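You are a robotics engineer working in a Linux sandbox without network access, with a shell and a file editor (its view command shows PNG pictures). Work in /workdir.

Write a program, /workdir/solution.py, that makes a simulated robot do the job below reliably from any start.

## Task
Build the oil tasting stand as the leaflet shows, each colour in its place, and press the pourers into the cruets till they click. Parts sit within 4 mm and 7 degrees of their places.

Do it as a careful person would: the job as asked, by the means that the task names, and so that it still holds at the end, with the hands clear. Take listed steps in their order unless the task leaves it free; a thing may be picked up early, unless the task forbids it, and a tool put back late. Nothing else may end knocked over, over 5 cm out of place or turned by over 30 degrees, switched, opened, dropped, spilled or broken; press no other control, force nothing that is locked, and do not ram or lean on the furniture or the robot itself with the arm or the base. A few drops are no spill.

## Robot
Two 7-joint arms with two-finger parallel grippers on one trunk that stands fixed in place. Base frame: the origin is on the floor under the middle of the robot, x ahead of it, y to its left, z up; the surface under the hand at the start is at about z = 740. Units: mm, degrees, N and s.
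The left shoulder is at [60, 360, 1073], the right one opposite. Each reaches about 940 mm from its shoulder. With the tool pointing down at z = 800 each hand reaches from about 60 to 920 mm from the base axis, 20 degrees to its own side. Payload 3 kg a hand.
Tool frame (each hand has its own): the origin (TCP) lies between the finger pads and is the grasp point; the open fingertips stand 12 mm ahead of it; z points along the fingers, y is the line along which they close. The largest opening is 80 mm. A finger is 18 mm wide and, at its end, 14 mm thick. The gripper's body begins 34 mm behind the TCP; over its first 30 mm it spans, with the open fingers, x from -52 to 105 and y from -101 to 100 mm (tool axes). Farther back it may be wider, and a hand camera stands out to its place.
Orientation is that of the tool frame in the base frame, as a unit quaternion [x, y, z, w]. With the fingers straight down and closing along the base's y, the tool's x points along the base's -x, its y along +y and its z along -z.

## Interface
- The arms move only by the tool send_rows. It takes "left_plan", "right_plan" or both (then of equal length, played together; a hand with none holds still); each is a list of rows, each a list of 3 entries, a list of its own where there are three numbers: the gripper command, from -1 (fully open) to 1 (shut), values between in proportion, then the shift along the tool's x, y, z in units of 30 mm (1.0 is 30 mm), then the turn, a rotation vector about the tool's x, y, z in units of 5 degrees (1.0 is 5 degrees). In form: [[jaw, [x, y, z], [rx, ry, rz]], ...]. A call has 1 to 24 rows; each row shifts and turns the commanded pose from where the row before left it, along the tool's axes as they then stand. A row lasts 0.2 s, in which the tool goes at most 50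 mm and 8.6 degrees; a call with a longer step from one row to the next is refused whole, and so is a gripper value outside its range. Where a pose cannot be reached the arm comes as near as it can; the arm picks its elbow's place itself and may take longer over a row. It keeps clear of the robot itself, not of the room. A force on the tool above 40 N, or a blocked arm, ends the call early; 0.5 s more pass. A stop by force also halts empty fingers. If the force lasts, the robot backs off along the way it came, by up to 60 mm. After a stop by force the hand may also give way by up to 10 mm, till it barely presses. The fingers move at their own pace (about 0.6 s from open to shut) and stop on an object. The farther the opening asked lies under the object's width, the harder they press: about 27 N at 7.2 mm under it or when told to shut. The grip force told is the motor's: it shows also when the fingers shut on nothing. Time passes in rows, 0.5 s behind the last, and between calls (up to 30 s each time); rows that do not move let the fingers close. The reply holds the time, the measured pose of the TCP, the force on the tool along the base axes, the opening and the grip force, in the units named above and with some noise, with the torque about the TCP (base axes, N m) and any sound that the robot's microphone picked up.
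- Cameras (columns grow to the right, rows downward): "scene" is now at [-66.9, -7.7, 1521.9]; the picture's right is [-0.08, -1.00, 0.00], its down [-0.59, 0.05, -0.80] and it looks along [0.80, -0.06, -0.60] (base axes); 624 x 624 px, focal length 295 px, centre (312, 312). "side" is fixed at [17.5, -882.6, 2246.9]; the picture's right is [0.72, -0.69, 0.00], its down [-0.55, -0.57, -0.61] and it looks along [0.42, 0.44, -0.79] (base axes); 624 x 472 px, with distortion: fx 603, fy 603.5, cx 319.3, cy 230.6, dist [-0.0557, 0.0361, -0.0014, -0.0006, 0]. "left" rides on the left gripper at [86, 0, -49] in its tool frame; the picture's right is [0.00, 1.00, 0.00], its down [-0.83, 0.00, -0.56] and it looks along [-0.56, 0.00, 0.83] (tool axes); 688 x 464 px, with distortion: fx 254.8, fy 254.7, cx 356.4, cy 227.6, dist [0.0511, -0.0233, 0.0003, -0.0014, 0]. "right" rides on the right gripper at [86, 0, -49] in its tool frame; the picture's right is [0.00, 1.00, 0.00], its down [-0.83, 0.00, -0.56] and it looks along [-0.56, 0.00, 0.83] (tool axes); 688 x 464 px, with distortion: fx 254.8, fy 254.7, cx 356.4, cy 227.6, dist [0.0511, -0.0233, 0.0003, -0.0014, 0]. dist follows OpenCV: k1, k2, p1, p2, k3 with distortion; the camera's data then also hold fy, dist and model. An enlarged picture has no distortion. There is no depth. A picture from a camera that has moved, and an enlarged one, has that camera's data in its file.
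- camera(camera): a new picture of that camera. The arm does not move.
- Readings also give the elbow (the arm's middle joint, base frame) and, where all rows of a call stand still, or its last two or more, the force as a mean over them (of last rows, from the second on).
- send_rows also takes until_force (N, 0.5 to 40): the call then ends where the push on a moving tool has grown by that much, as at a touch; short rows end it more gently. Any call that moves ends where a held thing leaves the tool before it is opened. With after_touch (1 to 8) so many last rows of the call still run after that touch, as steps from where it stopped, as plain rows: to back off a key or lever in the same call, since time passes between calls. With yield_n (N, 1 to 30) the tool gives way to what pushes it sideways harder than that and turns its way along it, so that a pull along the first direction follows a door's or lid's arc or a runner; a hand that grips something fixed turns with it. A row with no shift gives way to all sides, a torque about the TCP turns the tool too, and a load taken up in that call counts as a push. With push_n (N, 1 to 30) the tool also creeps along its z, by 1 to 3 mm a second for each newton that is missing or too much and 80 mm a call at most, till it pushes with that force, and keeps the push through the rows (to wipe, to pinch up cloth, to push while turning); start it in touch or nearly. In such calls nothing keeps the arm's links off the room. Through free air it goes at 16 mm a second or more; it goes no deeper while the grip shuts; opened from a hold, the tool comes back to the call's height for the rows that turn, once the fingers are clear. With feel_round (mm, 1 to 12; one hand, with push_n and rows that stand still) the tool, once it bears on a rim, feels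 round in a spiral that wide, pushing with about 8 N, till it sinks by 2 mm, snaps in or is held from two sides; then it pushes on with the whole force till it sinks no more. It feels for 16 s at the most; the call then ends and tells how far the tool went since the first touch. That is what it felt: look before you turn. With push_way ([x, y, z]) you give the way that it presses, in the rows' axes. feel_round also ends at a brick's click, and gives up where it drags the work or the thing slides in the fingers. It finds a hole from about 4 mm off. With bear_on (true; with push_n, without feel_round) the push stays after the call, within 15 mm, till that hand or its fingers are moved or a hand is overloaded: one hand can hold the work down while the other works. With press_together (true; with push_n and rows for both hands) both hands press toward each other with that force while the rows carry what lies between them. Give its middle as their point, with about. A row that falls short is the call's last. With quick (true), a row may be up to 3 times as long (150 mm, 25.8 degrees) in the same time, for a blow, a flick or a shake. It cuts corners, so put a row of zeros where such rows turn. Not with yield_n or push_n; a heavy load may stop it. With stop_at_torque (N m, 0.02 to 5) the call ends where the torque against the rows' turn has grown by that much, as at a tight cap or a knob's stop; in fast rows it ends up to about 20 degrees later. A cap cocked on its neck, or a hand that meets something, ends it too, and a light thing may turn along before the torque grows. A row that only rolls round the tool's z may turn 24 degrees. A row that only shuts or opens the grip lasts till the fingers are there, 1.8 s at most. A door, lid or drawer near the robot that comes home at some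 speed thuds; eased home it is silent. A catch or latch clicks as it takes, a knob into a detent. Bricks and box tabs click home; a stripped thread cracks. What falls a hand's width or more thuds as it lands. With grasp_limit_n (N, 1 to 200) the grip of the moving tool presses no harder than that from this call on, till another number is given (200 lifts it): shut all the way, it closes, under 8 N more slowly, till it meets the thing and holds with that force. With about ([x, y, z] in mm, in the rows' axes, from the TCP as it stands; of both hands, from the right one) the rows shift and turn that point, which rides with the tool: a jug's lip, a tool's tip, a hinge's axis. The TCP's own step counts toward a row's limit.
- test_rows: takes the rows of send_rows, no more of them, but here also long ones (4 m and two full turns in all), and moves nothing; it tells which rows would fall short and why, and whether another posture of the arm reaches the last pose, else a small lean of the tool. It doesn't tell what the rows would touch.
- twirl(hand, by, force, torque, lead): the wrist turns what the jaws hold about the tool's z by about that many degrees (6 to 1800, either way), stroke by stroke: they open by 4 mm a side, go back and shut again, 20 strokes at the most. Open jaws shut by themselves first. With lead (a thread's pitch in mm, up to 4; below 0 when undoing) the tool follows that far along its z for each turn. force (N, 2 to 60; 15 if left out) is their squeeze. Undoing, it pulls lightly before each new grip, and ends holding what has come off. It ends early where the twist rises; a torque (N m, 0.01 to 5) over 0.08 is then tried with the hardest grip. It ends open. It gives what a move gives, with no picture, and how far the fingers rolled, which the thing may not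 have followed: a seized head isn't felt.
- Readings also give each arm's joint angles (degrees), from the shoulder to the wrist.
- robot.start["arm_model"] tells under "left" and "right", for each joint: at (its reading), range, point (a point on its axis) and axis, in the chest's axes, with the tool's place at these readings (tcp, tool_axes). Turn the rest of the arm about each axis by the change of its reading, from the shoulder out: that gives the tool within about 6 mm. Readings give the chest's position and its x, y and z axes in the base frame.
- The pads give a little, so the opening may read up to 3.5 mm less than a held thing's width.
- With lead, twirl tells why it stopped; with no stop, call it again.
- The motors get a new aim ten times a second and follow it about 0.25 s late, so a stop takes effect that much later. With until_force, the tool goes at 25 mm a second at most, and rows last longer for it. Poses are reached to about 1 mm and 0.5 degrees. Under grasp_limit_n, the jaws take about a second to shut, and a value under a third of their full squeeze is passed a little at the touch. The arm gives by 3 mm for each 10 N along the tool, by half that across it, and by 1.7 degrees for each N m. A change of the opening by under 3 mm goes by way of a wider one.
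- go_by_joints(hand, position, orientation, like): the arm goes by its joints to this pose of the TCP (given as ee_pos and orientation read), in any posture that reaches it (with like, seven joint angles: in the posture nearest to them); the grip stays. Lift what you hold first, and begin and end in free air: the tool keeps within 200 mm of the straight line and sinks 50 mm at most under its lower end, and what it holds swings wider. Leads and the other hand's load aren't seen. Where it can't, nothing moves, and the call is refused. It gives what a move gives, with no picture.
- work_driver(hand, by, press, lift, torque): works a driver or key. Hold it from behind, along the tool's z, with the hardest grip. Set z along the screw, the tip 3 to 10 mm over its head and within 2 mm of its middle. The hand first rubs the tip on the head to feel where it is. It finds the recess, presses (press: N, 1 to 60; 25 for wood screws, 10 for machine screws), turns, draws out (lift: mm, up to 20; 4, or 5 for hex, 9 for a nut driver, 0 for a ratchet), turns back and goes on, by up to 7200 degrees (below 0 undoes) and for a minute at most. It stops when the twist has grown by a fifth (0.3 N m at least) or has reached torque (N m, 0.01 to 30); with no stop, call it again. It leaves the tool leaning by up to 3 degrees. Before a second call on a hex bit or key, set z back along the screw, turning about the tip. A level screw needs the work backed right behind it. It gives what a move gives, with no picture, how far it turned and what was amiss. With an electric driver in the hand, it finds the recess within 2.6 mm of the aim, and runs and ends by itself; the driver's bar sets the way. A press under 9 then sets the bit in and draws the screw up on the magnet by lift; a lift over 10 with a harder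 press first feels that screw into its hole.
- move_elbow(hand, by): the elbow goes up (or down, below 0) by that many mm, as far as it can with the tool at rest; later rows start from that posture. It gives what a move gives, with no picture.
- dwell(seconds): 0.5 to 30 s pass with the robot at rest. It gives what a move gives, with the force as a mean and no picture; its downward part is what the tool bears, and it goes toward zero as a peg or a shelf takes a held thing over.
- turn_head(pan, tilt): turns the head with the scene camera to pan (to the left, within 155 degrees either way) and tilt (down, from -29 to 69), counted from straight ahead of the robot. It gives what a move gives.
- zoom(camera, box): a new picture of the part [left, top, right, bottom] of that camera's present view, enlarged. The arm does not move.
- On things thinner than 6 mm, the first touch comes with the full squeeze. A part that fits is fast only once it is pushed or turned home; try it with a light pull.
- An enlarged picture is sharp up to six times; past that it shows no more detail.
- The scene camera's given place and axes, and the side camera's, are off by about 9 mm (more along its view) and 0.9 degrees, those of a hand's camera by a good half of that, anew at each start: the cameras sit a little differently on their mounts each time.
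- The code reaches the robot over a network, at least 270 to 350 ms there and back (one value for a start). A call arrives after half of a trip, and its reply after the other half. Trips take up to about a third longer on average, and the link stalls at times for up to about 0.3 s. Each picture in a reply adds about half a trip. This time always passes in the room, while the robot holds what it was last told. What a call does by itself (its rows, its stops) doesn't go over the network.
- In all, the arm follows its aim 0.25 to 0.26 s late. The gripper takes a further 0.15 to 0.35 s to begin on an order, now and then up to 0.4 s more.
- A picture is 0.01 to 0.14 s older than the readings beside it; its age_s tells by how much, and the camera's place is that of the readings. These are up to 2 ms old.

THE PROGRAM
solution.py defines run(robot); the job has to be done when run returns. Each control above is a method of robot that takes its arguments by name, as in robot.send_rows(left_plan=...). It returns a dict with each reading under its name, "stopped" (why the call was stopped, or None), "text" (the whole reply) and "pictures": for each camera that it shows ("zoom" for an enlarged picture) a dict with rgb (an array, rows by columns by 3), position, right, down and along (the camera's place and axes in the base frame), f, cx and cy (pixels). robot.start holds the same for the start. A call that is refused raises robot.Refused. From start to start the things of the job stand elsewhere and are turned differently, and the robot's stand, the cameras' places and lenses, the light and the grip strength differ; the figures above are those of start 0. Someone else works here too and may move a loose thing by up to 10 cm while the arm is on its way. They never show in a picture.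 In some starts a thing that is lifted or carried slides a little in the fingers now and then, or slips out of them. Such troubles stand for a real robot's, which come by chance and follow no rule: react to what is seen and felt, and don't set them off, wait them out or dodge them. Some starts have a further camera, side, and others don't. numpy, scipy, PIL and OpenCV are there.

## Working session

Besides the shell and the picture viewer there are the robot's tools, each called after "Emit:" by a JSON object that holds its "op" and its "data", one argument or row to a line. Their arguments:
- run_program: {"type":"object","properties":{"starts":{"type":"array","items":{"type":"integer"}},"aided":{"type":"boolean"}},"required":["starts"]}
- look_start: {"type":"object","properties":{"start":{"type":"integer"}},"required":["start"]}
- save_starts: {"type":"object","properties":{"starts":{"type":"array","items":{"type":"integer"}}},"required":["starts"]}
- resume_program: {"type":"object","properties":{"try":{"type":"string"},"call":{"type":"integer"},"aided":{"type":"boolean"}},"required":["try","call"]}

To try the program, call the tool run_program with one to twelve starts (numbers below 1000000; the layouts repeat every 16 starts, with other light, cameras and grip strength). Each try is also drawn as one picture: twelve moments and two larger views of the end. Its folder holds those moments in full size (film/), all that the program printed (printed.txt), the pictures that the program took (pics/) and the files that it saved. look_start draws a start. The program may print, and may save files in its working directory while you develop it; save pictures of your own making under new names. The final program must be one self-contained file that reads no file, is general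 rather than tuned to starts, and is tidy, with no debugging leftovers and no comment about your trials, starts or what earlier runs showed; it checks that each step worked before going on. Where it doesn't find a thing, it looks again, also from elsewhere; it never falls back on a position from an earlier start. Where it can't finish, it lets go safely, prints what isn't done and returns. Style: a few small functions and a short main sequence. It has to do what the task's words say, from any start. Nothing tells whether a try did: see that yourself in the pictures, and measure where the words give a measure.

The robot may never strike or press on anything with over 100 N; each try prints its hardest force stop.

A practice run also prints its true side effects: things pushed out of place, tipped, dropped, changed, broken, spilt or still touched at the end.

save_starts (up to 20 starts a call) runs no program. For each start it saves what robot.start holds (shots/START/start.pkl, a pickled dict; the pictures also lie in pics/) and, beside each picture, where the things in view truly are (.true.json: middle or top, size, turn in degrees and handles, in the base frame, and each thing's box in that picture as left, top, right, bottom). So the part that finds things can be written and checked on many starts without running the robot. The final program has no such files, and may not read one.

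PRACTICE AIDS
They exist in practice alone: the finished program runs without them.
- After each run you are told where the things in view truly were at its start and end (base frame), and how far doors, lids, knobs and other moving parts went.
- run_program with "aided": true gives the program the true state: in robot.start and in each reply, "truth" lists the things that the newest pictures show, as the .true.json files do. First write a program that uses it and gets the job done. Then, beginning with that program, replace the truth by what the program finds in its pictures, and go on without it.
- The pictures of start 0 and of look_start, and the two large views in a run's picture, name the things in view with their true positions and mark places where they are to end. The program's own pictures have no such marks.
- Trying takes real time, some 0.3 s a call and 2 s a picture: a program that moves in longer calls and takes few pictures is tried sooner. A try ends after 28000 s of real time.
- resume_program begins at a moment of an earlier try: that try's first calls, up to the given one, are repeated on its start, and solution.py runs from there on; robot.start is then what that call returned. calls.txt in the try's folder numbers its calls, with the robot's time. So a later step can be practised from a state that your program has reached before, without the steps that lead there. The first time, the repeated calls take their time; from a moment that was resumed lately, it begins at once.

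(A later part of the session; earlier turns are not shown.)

```bash
cd /workdir; cat src/e_bench.py
```

```text
# ---------------------------------------------------------------- what stands where

TABLE_HEIGHT = 740.0
SEEN, CLEAR, PLAIN = 0.3, 0.42, 0.55        # how well a thing shows: just enough, fairly, beyond doubt
LEDGES = BOARD_TOP, 17, 39, 84              # heights of what may catch a dropped part: board, rack, dish, rail
BOARD_LOOKS = (-60, 60, 190, 50, 5), (-110, 0, 170, 0, 30), (-130, -20, 130, -25, 50)   # x, y, z, azimuth, pitch
LOOKOUTS = [(pitch, x, y, 150) for pitch, x in ((30, 740), (0, 600), (50, 880)) for y in (240, 40, 440)]


class Bench:
    """The arms, the head's camera, and what is known of the things on the table."""

    def __init__(self, robot):
        self.arms = [Arm(robot, side) for side in ("left", "right")]
        robot.turn_head(pan=-3, tilt=38)
        self.head = Camera(robot, "scene", robot.camera(camera="scene")["pictures"]["scene"])
        self.table, self.colours, self.step, self.fixtures = TABLE_HEIGHT, None, None, []
        self.rooms = {}                     # the hand's clearance at the poses tried for the next move
        self.board = Thing(BOARD, None, BASE.colour, BASE, 0)
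        self.parts = [Thing(kind.shape, None, kind.colour or colour, kind)
                      for kind in STEPS for colour in COLOURS[:len(kind.seats)]]

    def things(self, without=None):
        everything = [self.board, *self.parts, *self.fixtures]
        return [thing for thing in everything if thing.pose is not None and thing is not without]

    def loose(self, kind=None):
        """The parts that are in sight and not built in."""
        return [part for part in self.parts if part.seat is None and part.pose is not None and kind in (None, part.kind)]

    def missing(self):
        return [part for part in self.parts if part.pose is None]

    def obstacles(self, without=None):
        return np.concatenate([apply(thing.pose, thing.shape.skin) for thing in self.things(without)])

    def gaps(self, points, without=None):
        """How far each point lies from the nearest thing."""
        return np.min([box_distances(thing.shape.boxes, apply(inv(thing.pose), points))
                       for thing in self.things(without)], axis=0)

    def host(self, kind, seat):
        """The thing that takes a part in at this seat."""
        return next(thing for thing in self.things()
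                    if thing.kind is kind.host and thing.seat == seat % len(kind.host.seats))

    def place(self, kind, seat):
        host = self.host(kind, seat)
        return host.pose @ inv(host.kind.seats[host.seat]) @ kind.seats[seat]

    def free_seats(self, kind):
        """From right to left."""
        taken = [part.seat for part in self.parts if part.kind is kind]
        return [seat for seat in reversed(range(len(kind.seats))) if seat not in taken]

    def is_ready(self, thing, pose):
        """Whether a thing at this pose stands as it was laid out."""
        return not fallen(pose) and abs(pose[2, 3] - self.table - thing.kind.stands) < 2

    def note(self, thing, pose):
        """Takes down where a thing was seen. What is built in goes with the board."""
        for part in self.parts if thing is self.board else []:
            if part.seat is not None:
                part.pose = pose @ inv(thing.pose) @ part.pose
        if thing.kind.rack and self.is_ready(thing, pose):
            self.fixtures = [other for other in self.fixtures if distance(other.pose, pose) > 20]
            self.fixtures += racked(thing.kind, pose)
        thing.pose = pose

    def region(self, xs, ys):
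        return np.array(list(itertools.product(xs, ys, (self.table, self.table + 120))))


def travel(bench, arm, goal):
    """Takes a hand to the goal, with the other one out of the way."""
    if distance(arm.pose, goal) < 15 and angle(arm.pose, goal) < 12:
        arm.go(goal)
    else:
        park(bench, [other for other in bench.arms if other is not arm])
        arm.go(*route(bench, arm, goal))


def park(bench, arms):
    for arm in arms:
        if distance(arm.pose, arm.rest) > 12:
            arm.go(*route(bench, arm, arm.rest))
            if abs(arm.joints[0]) > 40 or arm.joints[1] < 0:
                arm.unwind()


def head_views(bench):
    return [bench.head.look(bench.region((520, 1000), ys)) for ys in ((-620, -130), (-260, 200), (80, 520))]


def hand_views(bench, lookouts):
    """Views from the hands, each of a square on the table."""
    for arm, pitch, x, y, half in lookouts:
        with contextlib.suppress(Trouble):
            travel(bench, arm, shift(710, y, bench.table + 270) @ attitude(0, pitch))
            yield arm.camera.look(bench.region((x - half, x + half), (y - half, y + half)))


def get_ready(bench):
    """Turns the hands' cameras to the table, finds the board, and learns from it how the cameras sit."""
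    for arm in bench.arms:
        arm.unwind()
    for ys in ((-260, 200), (-620, 520)):
        view = bench.head.look(bench.region((520, 1000), ys))
        support, seen = sight_board(view, bench.table + np.arange(-36, 37, 12), BASE.yaws, TABLE)
        if support > SEEN:
            break
    else:
        raise Trouble("the board is not to be seen")
    sightings = [(view, seen)]
    bench.board.pose = rough = shift(*seen[:2, 3], bench.table) @ turn(z=heading(seen))
    for arm in bench.arms:
        for x, y, z, azimuth, pitch in BOARD_LOOKS:
            arm.go(rough @ shift(x, y * arm.outward, z) @ attitude(azimuth * arm.outward, pitch))
            view = arm.camera.look()
            support, seen = sight_board(view, bench.table + np.arange(-24, 25, 6),
                                        heading(rough) + np.array((-2, 0, 2)), around(rough, 70))
            LOG('board', None, support, seen, rough)
            sightings += [(view, seen)] if support > SEEN else []
        arm.go(at_height(arm.pose, bench.table + 280), arm.rest)
    if len({view.camera for view, _ in sightings}) < 3:
        raise Trouble("a hand's camera does not show the board")
    bench.board.pose = calibrate(sightings)
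    bench.table = bench.board.pose[2, 3]


def ledges(bench, area, part):
    """The levels at which a dropped part may have come to rest, each with the spots of the area that are that high."""
    yield bench.table, area
    for level in bench.table + np.array(LEDGES):
        at, above = (bench.gaps(np.c_[area, np.full(len(area), level + up)], part) for up in (0, 4))
        yield level, area[(at < 8) & (above > np.maximum(at, 0))]
    recesses = [bench.place(kind, seat)[:2, 3] for kind in (TILES, DISHES, POSTS, SIGNS)
                for seat in bench.free_seats(kind)]
    yield bench.table + SEAT, area[cdist(area, recesses).min(1) < 35]


def searches(bench, masks, part):
    """Ever wider searches for a part. Each gives how plainly it shows, its pose, and the doubt in that search."""
    kind, others, known = part.kind, bench.things(part), part.pose is not None
    standing, doubt = attitudes([0], yaws=kind.yaws or [0]), 0.08 * known
    if known:
        yield *judge(masks, kind, part.pose, others, 6), 0
    stances = [shift(z=bench.table + kind.stands) @ stance for stance in standing]
    yield *find(masks, kind, stances, around(part.pose, 150) if known else TABLE, others), doubt
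    if part.last is None:
        return
    for seat in bench.free_seats(kind) if kind is bench.step else []:
        yield *judge(masks, kind, bench.place(kind, seat), others), doubt
    for falls, more in (standing + attitudes([90]), 0.03), (kind.falls, 0.1):
        for level, area in ledges(bench, around(part.pose, 60) if known else around(part.last, 260), part):
            stances = [kind.shape.resting(fall, level) for fall in falls]
            yield *find(masks, kind, stances, area, others), doubt + more


def seek(bench, views, part):
    """How plainly the views show a part, and its pose."""
    found = 0.0, None
    for quality, pose, doubt in searches(bench, colour_masks(views, part.colour, bench.things(part)), part):
        LOG('fallen', part, quality, pose, None, doubt)
        found = best([found, (quality - doubt, pose)])
        if found[0] > PLAIN:
            break
    return found


def look_again(bench, views, thing):
    """Sees where a thing stands now, be it where it was or near there. Returns whether it was seen."""
    quality, pose = seek(bench, views, thing)
    LOG('pre', thing, quality, pose, thing.pose)
    if quality > SEEN:
        bench.note(thing, pose)
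    return quality > SEEN


def search(bench, views):
    """Looks for the missing parts. The plain and tall ones come first, since they may hide or resemble others."""
    found, fresh = {part: seek(bench, views, part) for part in bench.missing()}, True
    while found:
        part = max(found, key=lambda part: (found[part][0] > CLEAR, found[part][0] + part.shape.height / 600))
        (quality, pose), others = found.pop(part), bench.things(part)
        masks = colour_masks(views, part.colour, others)
        if not fresh and (quality < CLEAR or judge(masks, part.kind, pose, others)[0] < quality - 0.1):
            quality, pose = seek(bench, views, part)
        LOG('search', part, quality, pose, None)
        if quality > SEEN:
            bench.note(part, pose)
            fresh = False


def find_leaflet(bench, views):
    for view in views:
        plan = None if bench.colours else read_leaflet(view, bench.table)
        if plan:
            bench.colours = plan[0]
            bench.fixtures.append(Thing(LEAFLET, plan[1]))


def survey(bench):
    """Reads the leaflet and sees where the loose parts are; while one is missing, it looks from elsewhere too."""
    views = [arm.camera.look() for arm in bench.arms if distance(arm.pose, arm.rest) > 12]
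    park(bench, bench.arms)
    views += head_views(bench)
    views += hand_views(bench, [(arm, 40, 770, 320 * arm.outward, 200) for arm in bench.arms])
    for thing in [bench.board, *bench.loose()] if bench.step else []:
        if not look_again(bench, views, thing) and thing is not bench.board:
            thing.lose()
    lasts = [part.last[:2, 3] for part in bench.missing() if part.last is not None]
    lookouts = [(arm, pitch, x, y * arm.outward, half) for pitch, x, y, half in LOOKOUTS for arm in bench.arms]
    lookouts.sort(key=lambda lookout: min((np.linalg.norm(last - lookout[2:4]) for last in lasts), default=0))
    for more in itertools.chain([None], hand_views(bench, lookouts[:5] if lasts else lookouts)):
        views = [*views[-2:], more] if more else views
        find_leaflet(bench, views)
        search(bench, views)
        if bench.colours and not bench.missing():
            return
    if not bench.colours:
        raise Trouble("the leaflet cannot be read")
```

```bash
cd /workdir; cat src/a_geometry.py
```

```text
"""Builds the oil tasting stand in the order of its leaflet. Lengths in mm, angles in degrees."""
import contextlib
import functools
import itertools
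from collections import namedtuple
from dataclasses import dataclass

import cv2
import numpy as np
from scipy.optimize import least_squares
from scipy.spatial import ConvexHull
from scipy.spatial.distance import cdist
from scipy.spatial.transform import Rotation


class Trouble(Exception):
    """A step went wrong; the text says how."""


# ---------------------------------------------------------------- poses (4 x 4 matrices)

def shift(x=0.0, y=0.0, z=0.0):
    pose = np.eye(4)
    pose[:3, 3] = x, y, z
    return pose


def turn(x=0.0, y=0.0, z=0.0):
    pose = np.eye(4)
    pose[:3, :3] = cv2.Rodrigues(np.radians([x, y, z], dtype=float))[0]
    return pose


def nudge(six):
    return shift(*six[:3]) @ turn(*six[3:])


def inv(pose):
    return np.linalg.inv(pose)


def apply(pose, points):
    return points @ pose[:3, :3].T + pose[:3, 3]


def rotvec(pose):
    return Rotation.from_matrix(pose[:3, :3]).as_rotvec(degrees=True)


def heading(pose):
    """Which way a pose faces, told by its y axis, which stays level when it tips over."""
    return np.degrees(np.arctan2(-pose[0, 1], pose[1, 1]))


def lean(pose):
    return np.degrees(np.arccos(np.clip(pose[2, 2], -1, 1)))


def fallen(pose):
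    return lean(pose) > 1


def wrap(angle, period=360):
    return (angle + period / 2) % period - period / 2


def distance(a, b):
    return np.linalg.norm(a[:3, 3] - b[:3, 3])


def angle(a, b):
    return np.linalg.norm(rotvec(inv(a) @ b))


def at_height(pose, z):
    return shift(z=z - pose[2, 3]) @ pose


def between(a, b, step):
    """Evenly spaced poses from a (left out) to b."""
    spin = rotvec(inv(a) @ b)
    count = int(np.ceil(max(distance(a, b) / step, angle(a, b) / 7.5, 1)))
    return [shift(*(b - a)[:3, 3] * t) @ a @ turn(*spin * t) for t in np.arange(1, count + 1) / count]


def attitude(azimuth, pitch):
    """Fingers down, then pitched toward the azimuth; the camera rides on the far side."""
    return turn(z=azimuth) @ turn(y=-pitch) @ turn(x=180)


# ---------------------------------------------------------------- shapes
# A solid is convex: a stack of level rings. A thing's origin is the middle of its foot,
# with x pointing away from the person who faces it.

def circle(radius, z, x=0.0, y=0.0):
    a = np.linspace(0, 2 * np.pi, 48, endpoint=False)
    return np.c_[x + radius * np.cos(a), y + radius * np.sin(a), np.full(len(a), z)]


def oblong(depth, width, z, x=0.0, y=0.0, bevel=0.01):
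    a, b = depth / 2, width / 2
    half = [(a, bevel - b), (a, b - bevel), (a - bevel, b), (bevel - a, b)]
    return np.array([(x + s * u, y + s * v, z) for s in (1, -1) for u, v in half])


def turned(*profile, x=0.0):
    return np.array([circle(radius, z, x) for radius, z in profile])


def block(depth, width, low, high, bevel=0.01, x=0.0, y=0.0):
    return np.array([oblong(depth, width, z, x, y, bevel) for z in (low, high)])


def resample(ring, step):
    """Points at even steps round a closed polygon, and the side that each lies on."""
    sides = np.roll(ring, -1, 0) - ring
    lengths = np.linalg.norm(sides, axis=1)
    ends = np.cumsum(lengths)
    count = max(int(ends[-1] / step), 1)
    at = (np.arange(count) + 0.5) * ends[-1] / count
    side = np.minimum(np.searchsorted(ends, at), len(ring) - 1)
    share = 1 - (ends[side] - at) / np.maximum(lengths[side], 1e-9)
    return side, share


def on_ring(ring, side, share):
    return ring[side] + share[:, None] * (ring[(side + 1) % len(ring)] - ring[side])


def unit(vectors):
    return vectors / np.maximum(np.linalg.norm(vectors, axis=-1, keepdims=True), 1e-9)


def corners_of(boxes):
    picks = np.array(list(itertools.product((0, 1), repeat=3)))
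    return np.where(picks, boxes[:, None, 1], boxes[:, None, 0]).reshape(-1, 3)


def box_distances(boxes, points):
    """How far each point lies from the nearest of the boxes; below 0 inside."""
    beyond = np.maximum(boxes[:, None, 0] - points, points - boxes[:, None, 1])
    return (np.linalg.norm(np.maximum(beyond, 0), axis=2) + np.minimum(beyond.max(2), 0)).min(0)


def edges_of(solid, step):
    """Points along a solid's edges, each with the edge's direction and the normals of its two faces."""
    along, rising = np.roll(solid, -1, 1) - solid, solid[1:] - solid[:-1]
    cap = np.broadcast_to((0.0, 0.0, 1.0), solid[:1].shape)
    faces = np.concatenate([-cap, unit(np.cross(along[1:] + along[:-1], rising)), cap])
    rows = []
    for level, ring in enumerate(solid):
        side, share = resample(ring, step)
        rows.append(np.stack([on_ring(ring, side, share), along[level, side], *faces[level:level + 2, side]], 1))
    for level, up in enumerate(rising):
        count = round(np.linalg.norm(up, axis=1).mean() / step)
        rows += [np.stack([solid[level] + up * (k + 0.5) / count, up, faces[level + 1],
                           np.roll(faces[level + 1], 1, 0)], 1) for k in range(count)]
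    return np.concatenate(rows)


class Shape:
    """Solids, and the rims of the holes in their top faces."""

    def __init__(self, solids, rims=(), step=2.0):
        self.corners = np.concatenate([solid.reshape(-1, 3) for solid in solids])
        self.height = self.corners[:, 2].max()
        self.boxes = np.array([(solid.min((0, 1)), solid.max((0, 1))) for solid in solids])
        self.hulls = [np.unique(ConvexHull(solid.reshape(-1, 3)).equations.round(3), axis=0) for solid in solids]
        self.edges = np.concatenate([edges_of(solid, step) for solid in solids]
                                    + [edges_of(rim[None], step) * [[1], [1], [0], [0]] for rim in rims])
        rings = [low + (high - low) * t for solid in solids for low, high in zip(solid, solid[1:])
                 for t in np.linspace(1, 0, int(np.abs(high - low).max() / 6) + 1, endpoint=False)]
        self.skin = np.concatenate([on_ring(ring, *resample(ring, 6)) for ring in rings])
        cloud = np.random.default_rng(0).uniform(self.corners.min(0), self.corners.max(0), (2000, 3))
        inside = np.any([(cloud @ hull[:, :3].T + hull[:, 3] < -2).all(1) for hull in self.hulls], axis=0)
        self.core, self.middle = cloud[inside][:40], (self.corners.min(0) + self.corners.max(0)) / 2

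    def lowest(self, pose):
        return (self.corners @ pose[2, :3]).min() + pose[2, 3]

    def resting(self, pose, level):
        """The pose, raised or lowered till the shape rests on the level."""
        return shift(z=level - self.lowest(pose)) @ pose

    def hides(self, eye, points, grown):
        """Which points this shape, grown by a margin, hides from the eye."""
        hidden = np.zeros(len(points), bool)
        for hull in self.hulls:
            start, end = hull[:, :3] @ eye + hull[:, 3] - grown, points @ hull[:, :3].T + hull[:, 3] - grown
            crossing = start / (start - end + 1e-12)
            enters, leaves = np.where(end < start, crossing, 0).max(1), np.where(end < start, 1, crossing).min(1)
            hidden |= np.maximum(enters, 0) < np.minimum(leaves, 1)
        return hidden

    def outline(self, eye):
        """The points on the edges that show to the eye, and the edges' directions."""
        points, along, one, other = self.edges.transpose(1, 0, 2)
        facing = [((eye - points) * normal).sum(1) >= 0 for normal in (one, other)]
        shown = np.flatnonzero((facing[0] != facing[1]) | (facing[0] & ((one * other).sum(1) < 0.75)))
        shown = shown[~self.hides(eye, points[shown], -0.3)]
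        return points[shown], unit(along[shown])


# ---------------------------------------------------------------- the kit

COLOURS = "yellow", "green", "red", "blue"
LANES = (102, 34, -34, -102)                # left to right, on the board
BOARD_TOP, SEAT_DEPTH = 24.0, 14.0
SEAT = BOARD_TOP - SEAT_DEPTH
BOARD_EDGE = BOARD_TOP - 1.5                # edges are bevelled; the shapes give them where they show
BOARD = Shape([block(188, 360, 2, BOARD_EDGE)],
              [oblong(7.2, 45.2, BOARD_EDGE, -80, y) for y in LANES]
              + [circle(24.9, BOARD_EDGE, -34, y) for y in LANES]
              + [oblong(25, 25, BOARD_EDGE, 36, y) for y in (156, -156)] + [oblong(14.8, 25, BOARD_EDGE, 79)], 4.0)
TILE = Shape([block(5.6, 42.8, 0, 39.3)])
DISH = Shape([turned((22.5, 0), (24, 1.5), (24, 28.2), (22.8, 28.7))], [circle(20.4, 28.7)])
POST = Shape([block(24, 24, 0, 63.6, 0.5), turned((4, 62), (4, 81), (2.8, 83), (1, 84))])
RAIL = Shape([block(57, 344, 0, 8.7)],
             [circle(23.3, 8.7, 0, y) for y in LANES] + [circle(4.8, 8.7, 0, y) for y in (156, -156)], 4.0)
CRUET = Shape([turned((20.7, 0), (21.7, 1), (21.7, 74), (19.3, 84), (9, 101)), turned((11.9, 88), (11.9, 113.3))],
              [circle(7.1, 113.3)])
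POURER = Shape([turned((6, -13), (6, 1)), turned((11.1, 0), (11.1, 12.3)), turned((4.4, 11), (2.1, 44))], step=1.5)
SIGN = Shape([block(14, 24, 0, 179, 0.8), block(8, 130, 177, 221)])
# The leaflet leans back; its origin is under the middle of the row of discs in its plan of the stand.
LEAFLET = Shape([np.array([oblong(4, 424, 0, -15, 101), oblong(4, 424, 264, 135, 101)])], step=50.0)
DISC_HEIGHT, DISC_SIZE, DISC_PITCH = 30.8, 17.0, 25.1

ANY_WAY, END_TO_END, UPRIGHT, LYING = range(-180, 180, 15), (90, -90), np.eye(4), turn(y=90)


@dataclass(eq=False)
class Grip:
    """A way to hold a part that stands, or that lies with its top ahead."""
    at: tuple                               # where the fingertips' lowest edge comes to
    width: float                            # the part's width there
    opening: float                          # the fingers' opening on their way to it
    azimuths: tuple = (0,)                  # the ways that the hand may face
    spins: tuple = (0,)                     # by how much the part may be turned about its axis when it is put
    pitches: tuple = range(0, 60, 5)
    cost: float = 0                         # how much is against this grip
    tip: float = 0                          # how far it tips the part to reach it
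    firm: bool = True                       # whether it will do for building the part in
    lying: bool = False
    edge_on: bool = False                   # whether the hand's camera then sees the part edge on

    @property
    def frame(self):
        """The frame, on the part, that the grip is given in."""
        return inv(LYING) if self.lying else UPRIGHT

    def hands(self, pitch):
        """The hand's poses on the part."""
        tips = 12 * np.cos(np.radians(pitch)) + 9 * abs(np.sin(np.radians(pitch)))
        return [self.frame @ shift(*self.at) @ shift(z=tips) @ attitude(azimuth, pitch) for azimuth in self.azimuths]


@dataclass(eq=False)
class Kind:
    """A kind of part."""
    name: str
    shape: Shape
    seats: list                             # its places on the board
    grips: list = ()
    falls: list = ()                        # the attitudes in which it may end when it drops
    rests: list = ()                        # those in which it may be set aside
    colour: str = None                      # None: that of its lane
    yaws: range = None                      # how it may be turned as it stands ready; None: it is round
    stands: float = 0                       # how high it stands ready
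    rack: Shape = None                      # and in what
    host: "Kind" = None                     # what takes it in at its seat
    entry: float = SEAT_DEPTH               # and how deep


def seats(x, ys, z):
    return [shift(x, y, z) for y in ys]


def attitudes(tilts, rolls=(0,), yaws=ANY_WAY):
    return [turn(z=yaw) @ turn(x=roll) @ turn(y=tilt) for tilt in tilts for roll in rolls for yaw in yaws]


def righting_grips(at, width, spins=(0,)):
    """Grips that stand a fallen part up again."""
    return [Grip(at, width, width + more, (0,), spins, (-30, -25, -20), cost, lying=True)
            for more, cost in ((18, 0), (8, 3))]


def shifting_grips(at, width, azimuths=(0, 180)):
    """Grips that move a fallen part as it lies."""
    return [Grip(at, width, width + more, azimuths, (0,), range(-30, 61, 5), cost, firm=False, lying=True)
            for more, cost in ((18, 0), (8, 3))]


LAID_DOWN = attitudes([90], yaws=ANY_WAY[::2])
BASE = Kind("board", BOARD, [UPRIGHT], colour="walnut", yaws=range(-21, 22, 3))
TILES = Kind("tile", TILE, seats(-80, LANES, SEAT),
             [Grip((0, 0, 19), 44, 58), Grip((0, 0, 26), 44, 54, cost=2), *righting_grips((34, 0, -4), 44),
              *shifting_grips((20, 0, -4), 44), *shifting_grips((20, 0, -4), 40, END_TO_END)],
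             attitudes((0, 15, 30, 50, 70, 90), (-25, 0, 25)), LAID_DOWN,
             yaws=range(-45, 46, 15), stands=5, rack=Shape([block(54, 58, -5, 12)]), host=BASE)
DISHES = Kind("dish", DISH, seats(-34, LANES, SEAT),
              [Grip((0, 0, 17), 47, 66, ANY_WAY, ANY_WAY), Grip((0, 0, 17), 47, 55, ANY_WAY, ANY_WAY, cost=3),
               *righting_grips((22, 0, -6), 47), *shifting_grips((14, 0, -6), 47),
               *shifting_grips((14, 0, -6), 30, END_TO_END)],
              [UPRIGHT, *attitudes((15, 30, 50, 70, 90))],
              [UPRIGHT, *attitudes([20], yaws=ANY_WAY[::2]), *LAID_DOWN], host=BASE)
POSTS = Kind("post", POST, seats(36, (156, -156), SEAT),
             [Grip((0, 0, 42), 24, 44, (0, 90, -90)), Grip((0, 0, 68), 8, 28, ANY_WAY, cost=2, firm=False),
              *righting_grips((50, 0, -6), 24, (0, 90, -90)), *shifting_grips((20, 0, -4), 24),
              *shifting_grips((50, 0, -4), 24), *shifting_grips((74, 0, -5), 8),
              *shifting_grips((32, 0, 5), 64, END_TO_END)],
             attitudes((0, 20, 45, 70, 90, 110), (-30, 0, 30)), attitudes([0], yaws=(0, 20, -20)) + LAID_DOWN,
             "oak", range(-45, 45, 10), host=BASE)
RAILS = Kind("rail", RAIL, seats(36, [0], SEAT + 65.5),
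             [Grip((-1.5, 0, -5), 24, 46), Grip((-1.5, -68, -5), 24, 46, cost=4)],
             attitudes(range(-30, 31, 15), range(-15, 16, 5), range(-20, 21, 4)), [],
             "oak", range(-16, 17, 2), 12, host=BASE, entry=20)
CRUETS = Kind("cruet", CRUET, seats(36, LANES, BOARD_TOP),
              [Grip((0, 0, 99), 24, 46, ANY_WAY, ANY_WAY), *righting_grips((102, 0, -6), 24, ANY_WAY),
               *shifting_grips((45, 0, -6), 43)],
              [UPRIGHT, *attitudes(range(15, 120, 15))], [UPRIGHT, *LAID_DOWN], host=RAILS, entry=60)
POURERS = Kind("pourer", POURER, seats(36, LANES, BOARD_TOP + 115),
               [Grip((0, 0, 3), 22, 40, ANY_WAY, ANY_WAY, range(0, 45, 5)), *righting_grips((11, 0, -6), 22, ANY_WAY),
                *shifting_grips((6, 0, -5), 22, (0, 180, 30, -30, 150, -150)), *shifting_grips((25, 0, -4), 8),
                *shifting_grips((-11, 0, -4), 12), *shifting_grips((16, 0, -5), 58, END_TO_END)],
               [UPRIGHT, *attitudes((25, 50, 75, 90, 105))], LAID_DOWN,
               "steel", None, 18, Shape([block(36, 36, -18, -2)]), CRUETS, 13)
SIGNS = Kind("sign", SIGN, seats(79, [0], SEAT),
             [Grip((0, side * 10, 190), 8, 32 + 5 * tip, [side * 90], (0,), range(-25, 10, 5), 2 * tip, tip, edge_on=True)
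              for side in (1, -1) for tip in (0, 2, 3, 4, 6, 8, 9)]
             + righting_grips((150, 0, -6), 24) + shifting_grips((140, 0, -6), 24),
             attitudes((-6, 0, 6), (-6, 0, 6), (-15, 0, 15)) + attitudes((80, 90, 100), yaws=range(0, 360, 8)), LAID_DOWN,
             "slate", range(-45, 46, 15), 5, Shape([block(44, 54, -5, 20)]), BASE)
STEPS = TILES, DISHES, POSTS, RAILS, CRUETS, POURERS, SIGNS


@dataclass(eq=False)
class Thing:
    """Something on the table. A part has a kind; once it is built in, it also has the number of its seat."""
    shape: Shape
    pose: np.ndarray = None
    colour: str = None
    kind: Kind = None
    seat: int = None
    last: np.ndarray = None                 # where it was before it went missing

    def lose(self):
        self.pose, self.last = None, self.pose

    def __str__(self):
        return f"{self.colour} {self.kind.name}"
```

```bash
cd /workdir; cat src/b0_camera.py src/b1_view.py
```

```text
# ---------------------------------------------------------------- cameras

def camera_pose(picture):
    pose = shift(*picture["position"])
    pose[:3, :3] = Rotation.from_matrix(np.c_[picture["right"], picture["down"], picture["along"]]).as_matrix()
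    return pose


class Camera:
    """A camera on the head or on a hand, and how far it sits off its given place."""

    def __init__(self, robot, name, picture, arm=None):
        self.robot, self.name, self.arm = robot, name, arm
        self.error, self.white = np.eye(4), None
        self.mount = inv(arm.pose) @ camera_pose(picture) if arm else camera_pose(picture)
        self.f, self.centre = picture["f"], np.array([picture["cx"], picture["cy"]])
        self.size = np.array(picture["rgb"].shape[1::-1])

    def look(self, points=None, margin=0.0):
        """A picture, enlarged to hold the points with a margin round them."""
        low, high = np.zeros(2), self.size
        if points is not None:
            seen = apply(inv((self.arm.pose @ self.mount if self.arm else self.mount) @ self.error), points)
            depth = np.maximum(seen[:, 2:], 20)
            pixels, border = seen[:, :2] / depth * self.f + self.centre, margin / depth * self.f
            low, high = (pixels - border).min(0), (pixels + border).max(0)
        span = self.size * np.clip(((high - low) / self.size).max(), 1 / 6, 1)
        low = np.clip((low + high - span) / 2, 0, self.size - span)
        reply = self.robot.zoom(camera=self.name, box=[int(v) for v in (*low, *low + span)])
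        return View(reply["pictures"]["zoom"], self)


# ---------------------------------------------------------------- seeing

HUES = {"yellow": (38, 64, 0.25), "green": (85, 175, 0.13), "red": (-25, 11, 0.3), "blue": (205, 245, 0.2),
        "oak": (22, 37, 0.3), "walnut": (9, 26, 0.18)}      # least hue, most hue, least saturation
FAINT_EDGE = 0.015
TILE_PRINT = np.array([(-3, y, z) for y in range(-16, 17) for z in range(23, 31)], float)
TABLE = np.array([(x, y) for x in range(480, 1040, 3) for y in range(-640, 640, 3)], float)


def sample(image, pixels):
    flat = pixels.reshape(-1, 2).astype(np.float32)
    padded = np.resize(flat, (len(flat) // 1024 + 1, 1024, 2))
    values = cv2.remap(image, padded, None, cv2.INTER_LINEAR)
    return values.reshape(-1, *image.shape[2:])[:len(flat)].reshape(*pixels.shape[:-1], *image.shape[2:])


class View:
    """A picture, and the geometry that goes with it."""

    def __init__(self, picture, camera):
        self.camera, self.given = camera, camera_pose(picture)
        self.f, self.centre = picture["f"], np.array([picture["cx"], picture["cy"]]) - 0.5
        self.size = np.array(picture["rgb"].shape[1::-1])
        rgb = cv2.GaussianBlur(picture["rgb"].astype(np.float32), (0, 0), 1.0)
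        if camera.white is None:
            grey = rgb[rgb.min(2) > 0.65 * rgb.max(2)]
            camera.white = np.median(grey[grey.sum(1) > np.median(grey.sum(1))], axis=0)
        self.rgb = rgb / camera.white
        light = 8 * (cv2.blur(self.rgb.mean(2), (7, 7))[..., None] + 0.2)
        dx, dy = cv2.Sobel(self.rgb, -1, 1, 0) / light, cv2.Sobel(self.rgb, -1, 0, 1) / light
        self.slopes = np.dstack([(dx * dx).mean(2), (dy * dy).mean(2), (dx * dy).mean(2)])
        xx, yy, xy = cv2.split(self.slopes)
        self.grain = {0: np.dstack([xx - yy, 2 * xy]) / (xx + yy + FAINT_EDGE ** 2)[..., None]}
        self.hand, self.covers = camera.arm.hand() if camera.arm else [], {}

    @property
    def eye(self):
        return self.given @ self.camera.error

    def project(self, points, eye=None):
        seen = apply(inv(self.eye if eye is None else eye), points)
        return seen[..., :2] / np.maximum(seen[..., 2:], 1) * self.f + self.centre

    def scale(self, point):
        """Pixels to the mm at a point."""
        return self.f / max(apply(inv(self.eye), point)[2], 40)

    def shows(self, points, others):
        """Which points lie in the picture, and not behind the hand or the other things."""
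        pixels = self.project(points)
        shown = ((pixels > 3) & (pixels < self.size - 4)).all(1)
        for other in [*self.hand, *others]:
            key = other.shape, other.pose.tobytes()
            if key not in self.covers:
                covered = self.project(apply(other.pose, other.shape.corners))
                self.covers[key] = covered.min(0) - 8, covered.max(0) + 8, inv(other.pose)
            low, high, back = self.covers[key]
            near = shown & ((pixels > low) & (pixels < high)).all(1)
            if near.any():
                shown[near] = ~other.shape.hides(apply(back, self.eye[:3, 3]), apply(back, points[near]), 1.0)
        return shown

    def outline(self, shape, pose, others):
        """The shape's points that should show as edges, their pixels, and the directions across them."""
        points, along = shape.outline(apply(inv(pose), self.eye[:3, 3]))
        pixels = self.project(apply(pose, points))
        steps = self.project(apply(pose, points + along * 0.1)) - pixels
        depths = apply(inv(self.eye) @ pose, points)[:, 2]
        lengths = np.linalg.norm(steps, axis=1) * depths * self.shows(apply(pose, points), others)
        even = np.diff(np.floor(np.cumsum(lengths) / max(lengths.max(initial=0), 1e-9)), prepend=0) > 0
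        return points[even], pixels[even], unit(steps[even])[:, ::-1] * (1, -1)

    def match(self, shape, pose, others, reach):
        """The outline's points, the directions across it, the edges met that way, and how plain they are."""
        points, pixels, across = self.outline(shape, pose, others)
        span = max(reach * self.scale(pose[:3, 3]), 1.5)
        steps = np.arange(-np.ceil(span) - 1, np.ceil(span) + 1.1, 0.5)
        xx, yy, xy = sample(self.slopes, pixels[:, None] + across[:, None] * steps[:, None]).transpose(2, 0, 1)
        a, b = across.T[:, :, None]
        strength = np.sqrt(np.maximum((a * a - b * b) * (xx - yy) + 4 * a * b * xy, 0))
        before, at, after = strength[:, :-2], strength[:, 1:-1], strength[:, 2:]
        worth = (at >= before) * (at > after) * at / (at + FAINT_EDGE) * np.exp(-0.5 * (steps[1:-1] / span) ** 2)
        best = np.arange(len(points)), worth.argmax(1)
        between_steps = (before - after)[best] / np.minimum((before - 2 * at + after)[best], -1e-9) / 4
        offset = steps[1:-1][best[1]] + np.clip(between_steps, -0.5, 0.5)
        plain = (worth[best] > 0) * at[best] ** 2 / (at[best] ** 2 + FAINT_EDGE ** 2)
        return points, across, pixels + across * offset[:, None], plain

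    def misfit(self, match, pose, eye=None):
        """How far each matched point lies from its edge, in shares of what is to be expected."""
        points, across, edges, _ = match
        expected = max(0.25 * self.scale(pose[:3, 3]), 0.4)
        return ((self.project(apply(pose, points), eye) - edges) * across).sum(1) / expected

    def support(self, shape, pose, others=()):
        """The share of the outline that the picture bears out."""
        match = self.match(shape, pose, others, 1.0)
        return (match[3] * np.exp(-(self.misfit(match, pose) / 3) ** 2)).sum() / (len(match[3]) + 10)

    def mask(self, colour):
        hue, saturation, value = cv2.split(cv2.cvtColor(self.rgb, cv2.COLOR_RGB2HSV))
        if colour == "slate":
            return np.maximum((saturation < 0.4) & (value < 0.45), self.mask("oak"))
        if colour == "steel":
            glinting = cv2.blur(np.linalg.norm(self.grain[0], axis=2), (7, 7)) > 0.3
            return ((saturation < 0.25) & glinting).astype(np.float32)
        low, high, least = HUES[colour]
        return (((hue - low) % 360 < high - low) & (saturation > least)).astype(np.float32)

    def likeness(self, shape, poses, others, blur):
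        """For poses close to the first one: how well the outline lies on edges that run its way."""
        points, _, across = self.outline(shape, poses[0], others)
        every = slice(None, None, len(points) // 150 + 1)
        sigma = np.ceil(2 * blur * self.scale(poses[0, :3, 3])) / 2
        if sigma not in self.grain:
            self.grain[sigma] = cv2.GaussianBlur(self.grain[0], (0, 0), sigma)
        a, b = across[every].T
        met = sample(self.grain[sigma], self.project(placed(poses, points[every])))
        return (met * np.c_[a * a - b * b, 2 * a * b]).sum((1, 2)) / (len(a) + 10)


def placed(poses, points):
    return points @ poses[:, :3, :3].transpose(0, 2, 1) + poses[:, None, :3, 3]


def soften(misfit, weight):
    return np.sign(misfit) * np.sqrt(weight * np.log1p(misfit ** 2))


def best(scored):
    return max(scored, key=lambda one: one[0], default=(0.0, None))


def settle(view, shape, pose, play, others=(), pivot=None):
    """Fits a pose to the edges. The play tells how far it may be off along and about the pivot's axes."""
    pivot, play = pose if pivot is None else pivot, np.array(play, float)
    rest, level = inv(pivot) @ pose, shape.lowest(pose)

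    def moved(shares):
        new = pivot @ nudge(shares * play) @ rest
        return new if play[2] else shape.resting(new, level)

    count = min(int(6 * np.prod(1 + play / (1, 1, 1, 2, 2, 2))), 3000)
    tries = np.r_[np.zeros((1, 6)), np.random.default_rng(0).uniform(-1, 1, (count, 6))]
    scores = view.likeness(shape, np.array([moved(t) for t in tries]), others, 0.7)
    shares = tries[(scores * (1 - 0.15 * (tries[:, play > 0] ** 2).mean(1))).argmax()]
    for reach in (2.0, 1.2, 0.8, 0.8):
        match = view.match(shape, moved(shares), others, reach)
        shares = least_squares(lambda s: np.r_[soften(view.misfit(match, moved(s)), match[3]), 2 * s],
                               shares, max_nfev=12).x
    return moved(shares)


def likeliest(view, shape, cases, others=(), pivot=None):
    """Settles each case, a pose with its play and the doubt in it. Returns the best support, and that fit."""
    fits = [(settle(view, shape, pose, play, others, pivot), doubt) for pose, play, doubt in cases]
    return best((view.support(shape, fit, others) - doubt, fit) for fit, doubt in fits)


def racked(kind, pose):
    return [Thing(kind.rack, pose)] if kind.rack and not fallen(pose) else []


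def around(pose, radius):
    return TABLE[np.linalg.norm(TABLE - pose[:2, 3], axis=1) < radius]


def showing(views, shape, pose, others):
    """The views that show a shape, weighted by how well; in all the weights come to nearly 1."""
    shares = {view: view.shows(apply(pose, shape.core), others).mean() for view in views}
    worths = {view: share * min(view.scale(pose[:3, 3]), 2 if view.hand else 0.7)
              for view, share in shares.items() if share > 0.2}
    return {view: worth / (sum(worths.values()) + 0.05) for view, worth in worths.items()}


def colour_masks(views, colour, others):
    """Where each view shows a colour that the other things do not account for."""
    masks = {view: view.mask(colour) for view in views}
    for view, twin in itertools.product(views, others):
        for box in twin.shape.boxes if twin.colour == colour else []:
            corners = apply(twin.pose, corners_of(box[None]))
            cv2.fillConvexPoly(masks[view], cv2.convexHull(view.project(corners).astype(np.int32)), 0)
    return masks


def guesses(masks, kind, stances, area, others):
    """The few poses, of all stances at all spots of the area, that would best explain the pictures."""
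    shape, scored = kind.shape, {}
    blobs = {view: cv2.dilate(mask, np.ones((7, 7))) for view, mask in masks.items()}

    @functools.cache
    def coloured_spots(z):
        spots = np.c_[area, np.full(len(area), z)]
        spots = spots[sum(sample(blob, view.project(spots)) for view, blob in blobs.items()) > 0]
        for other in others:
            spots = spots[box_distances(other.shape.boxes, apply(inv(other.pose), spots)) > 0]
        return spots[:, :2]

    for stance in stances:
        middle = apply(stance, shape.middle)
        spots = coloured_spots(round(middle[2] / 3) * 3)
        poses = np.tile(stance, (len(spots), 1, 1))
        poses[:, :2, 3] += spots - middle[:2]
        covers = {view: sample(mask, view.project(placed(poses, shape.core))).mean(1) for view, mask in masks.items()}
        most = np.max(list(covers.values()), axis=0)
        order = np.argsort(-most)[:(most > 0.3).sum()]
        patches = (spots[order] // 40) @ (100, 1)
        for patch in list(dict.fromkeys(patches))[:max(500 // len(stances), 3)]:
            near = order[patches == patch]
            beside, scores = [*others, *racked(kind, poses[near[0]])], np.zeros(len(near))
            for view, weight in showing(masks, shape, poses[near[0]], beside).items():
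                scores += weight * view.likeness(shape, poses[near], beside, 1.3) * covers[view][near] ** 0.5
            scored[scores.max()] = poses[near[scores.argmax()]]
    return [scored[score] for score in sorted(scored, reverse=True)[:6]]


def by_its_print(view, pose):
    """A fallen tile's pose with its printed face up and its top at the edge that the print is near."""
    def ink(variant):
        return np.sqrt(sample(view.slopes, view.project(apply(variant, TILE_PRINT)))[:, :2].sum(1)).mean()

    middle = shift(*TILE.middle)
    return max((pose @ middle @ turn(x=by) @ inv(middle) for by in (0, 90, 180, 270)), key=ink)


def fitted(view, kind, pose, others, play):
    """The pose of a part that stands or lies near the given one, fitted to a view. Only a close view tells a height."""
    if not fallen(pose):
        return settle(view, kind.shape, pose, (play, play, 0, 0, 0, kind.yaws.step * play / 6 if kind.yaws else 0), others)
    swing = min(1000 / np.ptp(kind.shape.corners, axis=0).max(), 10)
    rock = swing if kind.yaws else 0
    pivot = shift(*apply(pose, kind.shape.middle)) @ turn(z=heading(pose))
    cases = [(pose, (play, play, 0, 0, 0, swing), 0), (pose, (play, play, 0, rock, swing, swing), 0.1)]
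    pose = likeliest(view, kind.shape, cases, others, pivot)[1]
    pose = by_its_print(view, pose) if kind is TILES and lean(pose) > 40 else pose
    cases = [(pose, (2, 2, 0, 0, 0, 2), 0), (pose, (play, play, 5, rock / 2, swing / 2, swing / 2), 0.08)]
    return likeliest(view, kind.shape, cases[:1 + (distance(view.eye, pose) < 220)], others, pivot)[1]


def judge(masks, kind, pose, others, play=3.0):
    """How plainly the pictures show a part near a pose, by its edges and its colour, and where exactly."""
    beside, fits = [*others, *racked(kind, pose)], [(0.0, pose)]
    for view, weight in showing(masks, kind.shape, pose, beside).items():
        fit = fitted(view, kind, pose, beside, play)
        core = apply(fit, kind.shape.core)
        filled = sample(masks[view], view.project(core))[view.shows(core, beside)]
        coloured = min(2.5 * filled.sum() / (len(filled) + 1), 1)
        fits.append((weight * view.support(kind.shape, fit, beside) * coloured, fit))
    return sum(quality for quality, _ in fits), best(fits)[1]


def find(masks, kind, stances, area, others=()):
    """How plainly the pictures show a part in one of the stances, somewhere in the area, and its pose."""
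    return best(judge(masks, kind, pose, others) for pose in guesses(masks, kind, stances, area, others))


def sight_board(view, levels, yaws, area):
    """The board's pose as a view has it whose camera may sit well off its given place, and the support for it."""
    stances = [shift(z=level) @ turn(z=yaw) for level in levels for yaw in yaws]
    poses = guesses({view: view.mask(BASE.colour)}, BASE, stances, area, ())
    return likeliest(view, BOARD, [(pose, (4, 4, 6, 0.7, 0.7, 0.7), 0) for pose in poses])


def calibrate(sightings):
    """From views of the board, each with its rough pose: its true pose, and how the cameras sit on their mounts."""
    cameras = list({view.camera: None for view, _ in sightings})
    matches = [(view, view.match(BOARD, seen, (), 0.8)) for view, seen in sightings]
    spreads = np.array([(5, 5, 5, 0.5, 0.5, 0.5) if camera.arm else (9, 9, 12, 0.9, 0.9, 0.9) for camera in cameras])

    def unpack(values):
        board = shift(*sightings[-1][1][:3, 3] + values[:3]) @ turn(z=heading(sightings[-1][1]) + values[3])
        return board, dict(zip(cameras, map(nudge, values[4:].reshape(-1, 6) * spreads)))

    def misfits(values):
        board, errors = unpack(values)
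        return np.concatenate([view.misfit(match, board, view.given @ errors[view.camera]) * match[3]
                               for view, match in matches] + [values[4:]])

    rough = least_squares(misfits, np.zeros(4 + spreads.size), loss="soft_l1").x
    board, errors = unpack(least_squares(misfits, rough, loss="cauchy").x)
    for camera in cameras:
        camera.error = errors[camera]
    return board


def read_leaflet(view, table):
    """The colours from left to right in the leaflet's plan, and the leaflet's pose; None if the plan is not seen."""
    discs, dark = [], (view.rgb.max(2) < 0.75).astype(np.float32)
    for colour in COLOURS:
        _, _, boxes, middles = cv2.connectedComponentsWithStats(view.mask(colour).astype(np.uint8))
        discs.append([])
        for (*_, width, height, area), middle in zip(boxes[1:], middles[1:]):
            ray = view.eye[:3, :3] @ np.r_[(middle - view.centre) / view.f, 1]
            place = view.eye[:3, 3] + ray * (table + DISC_HEIGHT - view.eye[2, 3]) / ray[2]
            size = DISC_SIZE * view.scale(place)
            rim = sample(dark, middle + circle(0.75 * size, 0)[:, :2]).mean()
            if 0.7 < width / size < 1.35 and area > 0.65 * width * height > 0.3 * size ** 2 and rim > 0.7:
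                discs[-1].append((colour, place))
    for row in itertools.product(*discs):
        colours, places = zip(*sorted(row, key=lambda disc: -disc[1][1]))
        across = (places[0] - places[3]) / 3
        if abs(np.linalg.norm(across) - DISC_PITCH) < 2 and np.abs(np.diff(places, axis=0) + across).max() < 3:
            middle = np.mean(places, axis=0)
            return colours, shift(*middle[:2], table) @ turn(z=np.degrees(np.arctan2(-across[0], across[1])))
    return None
```

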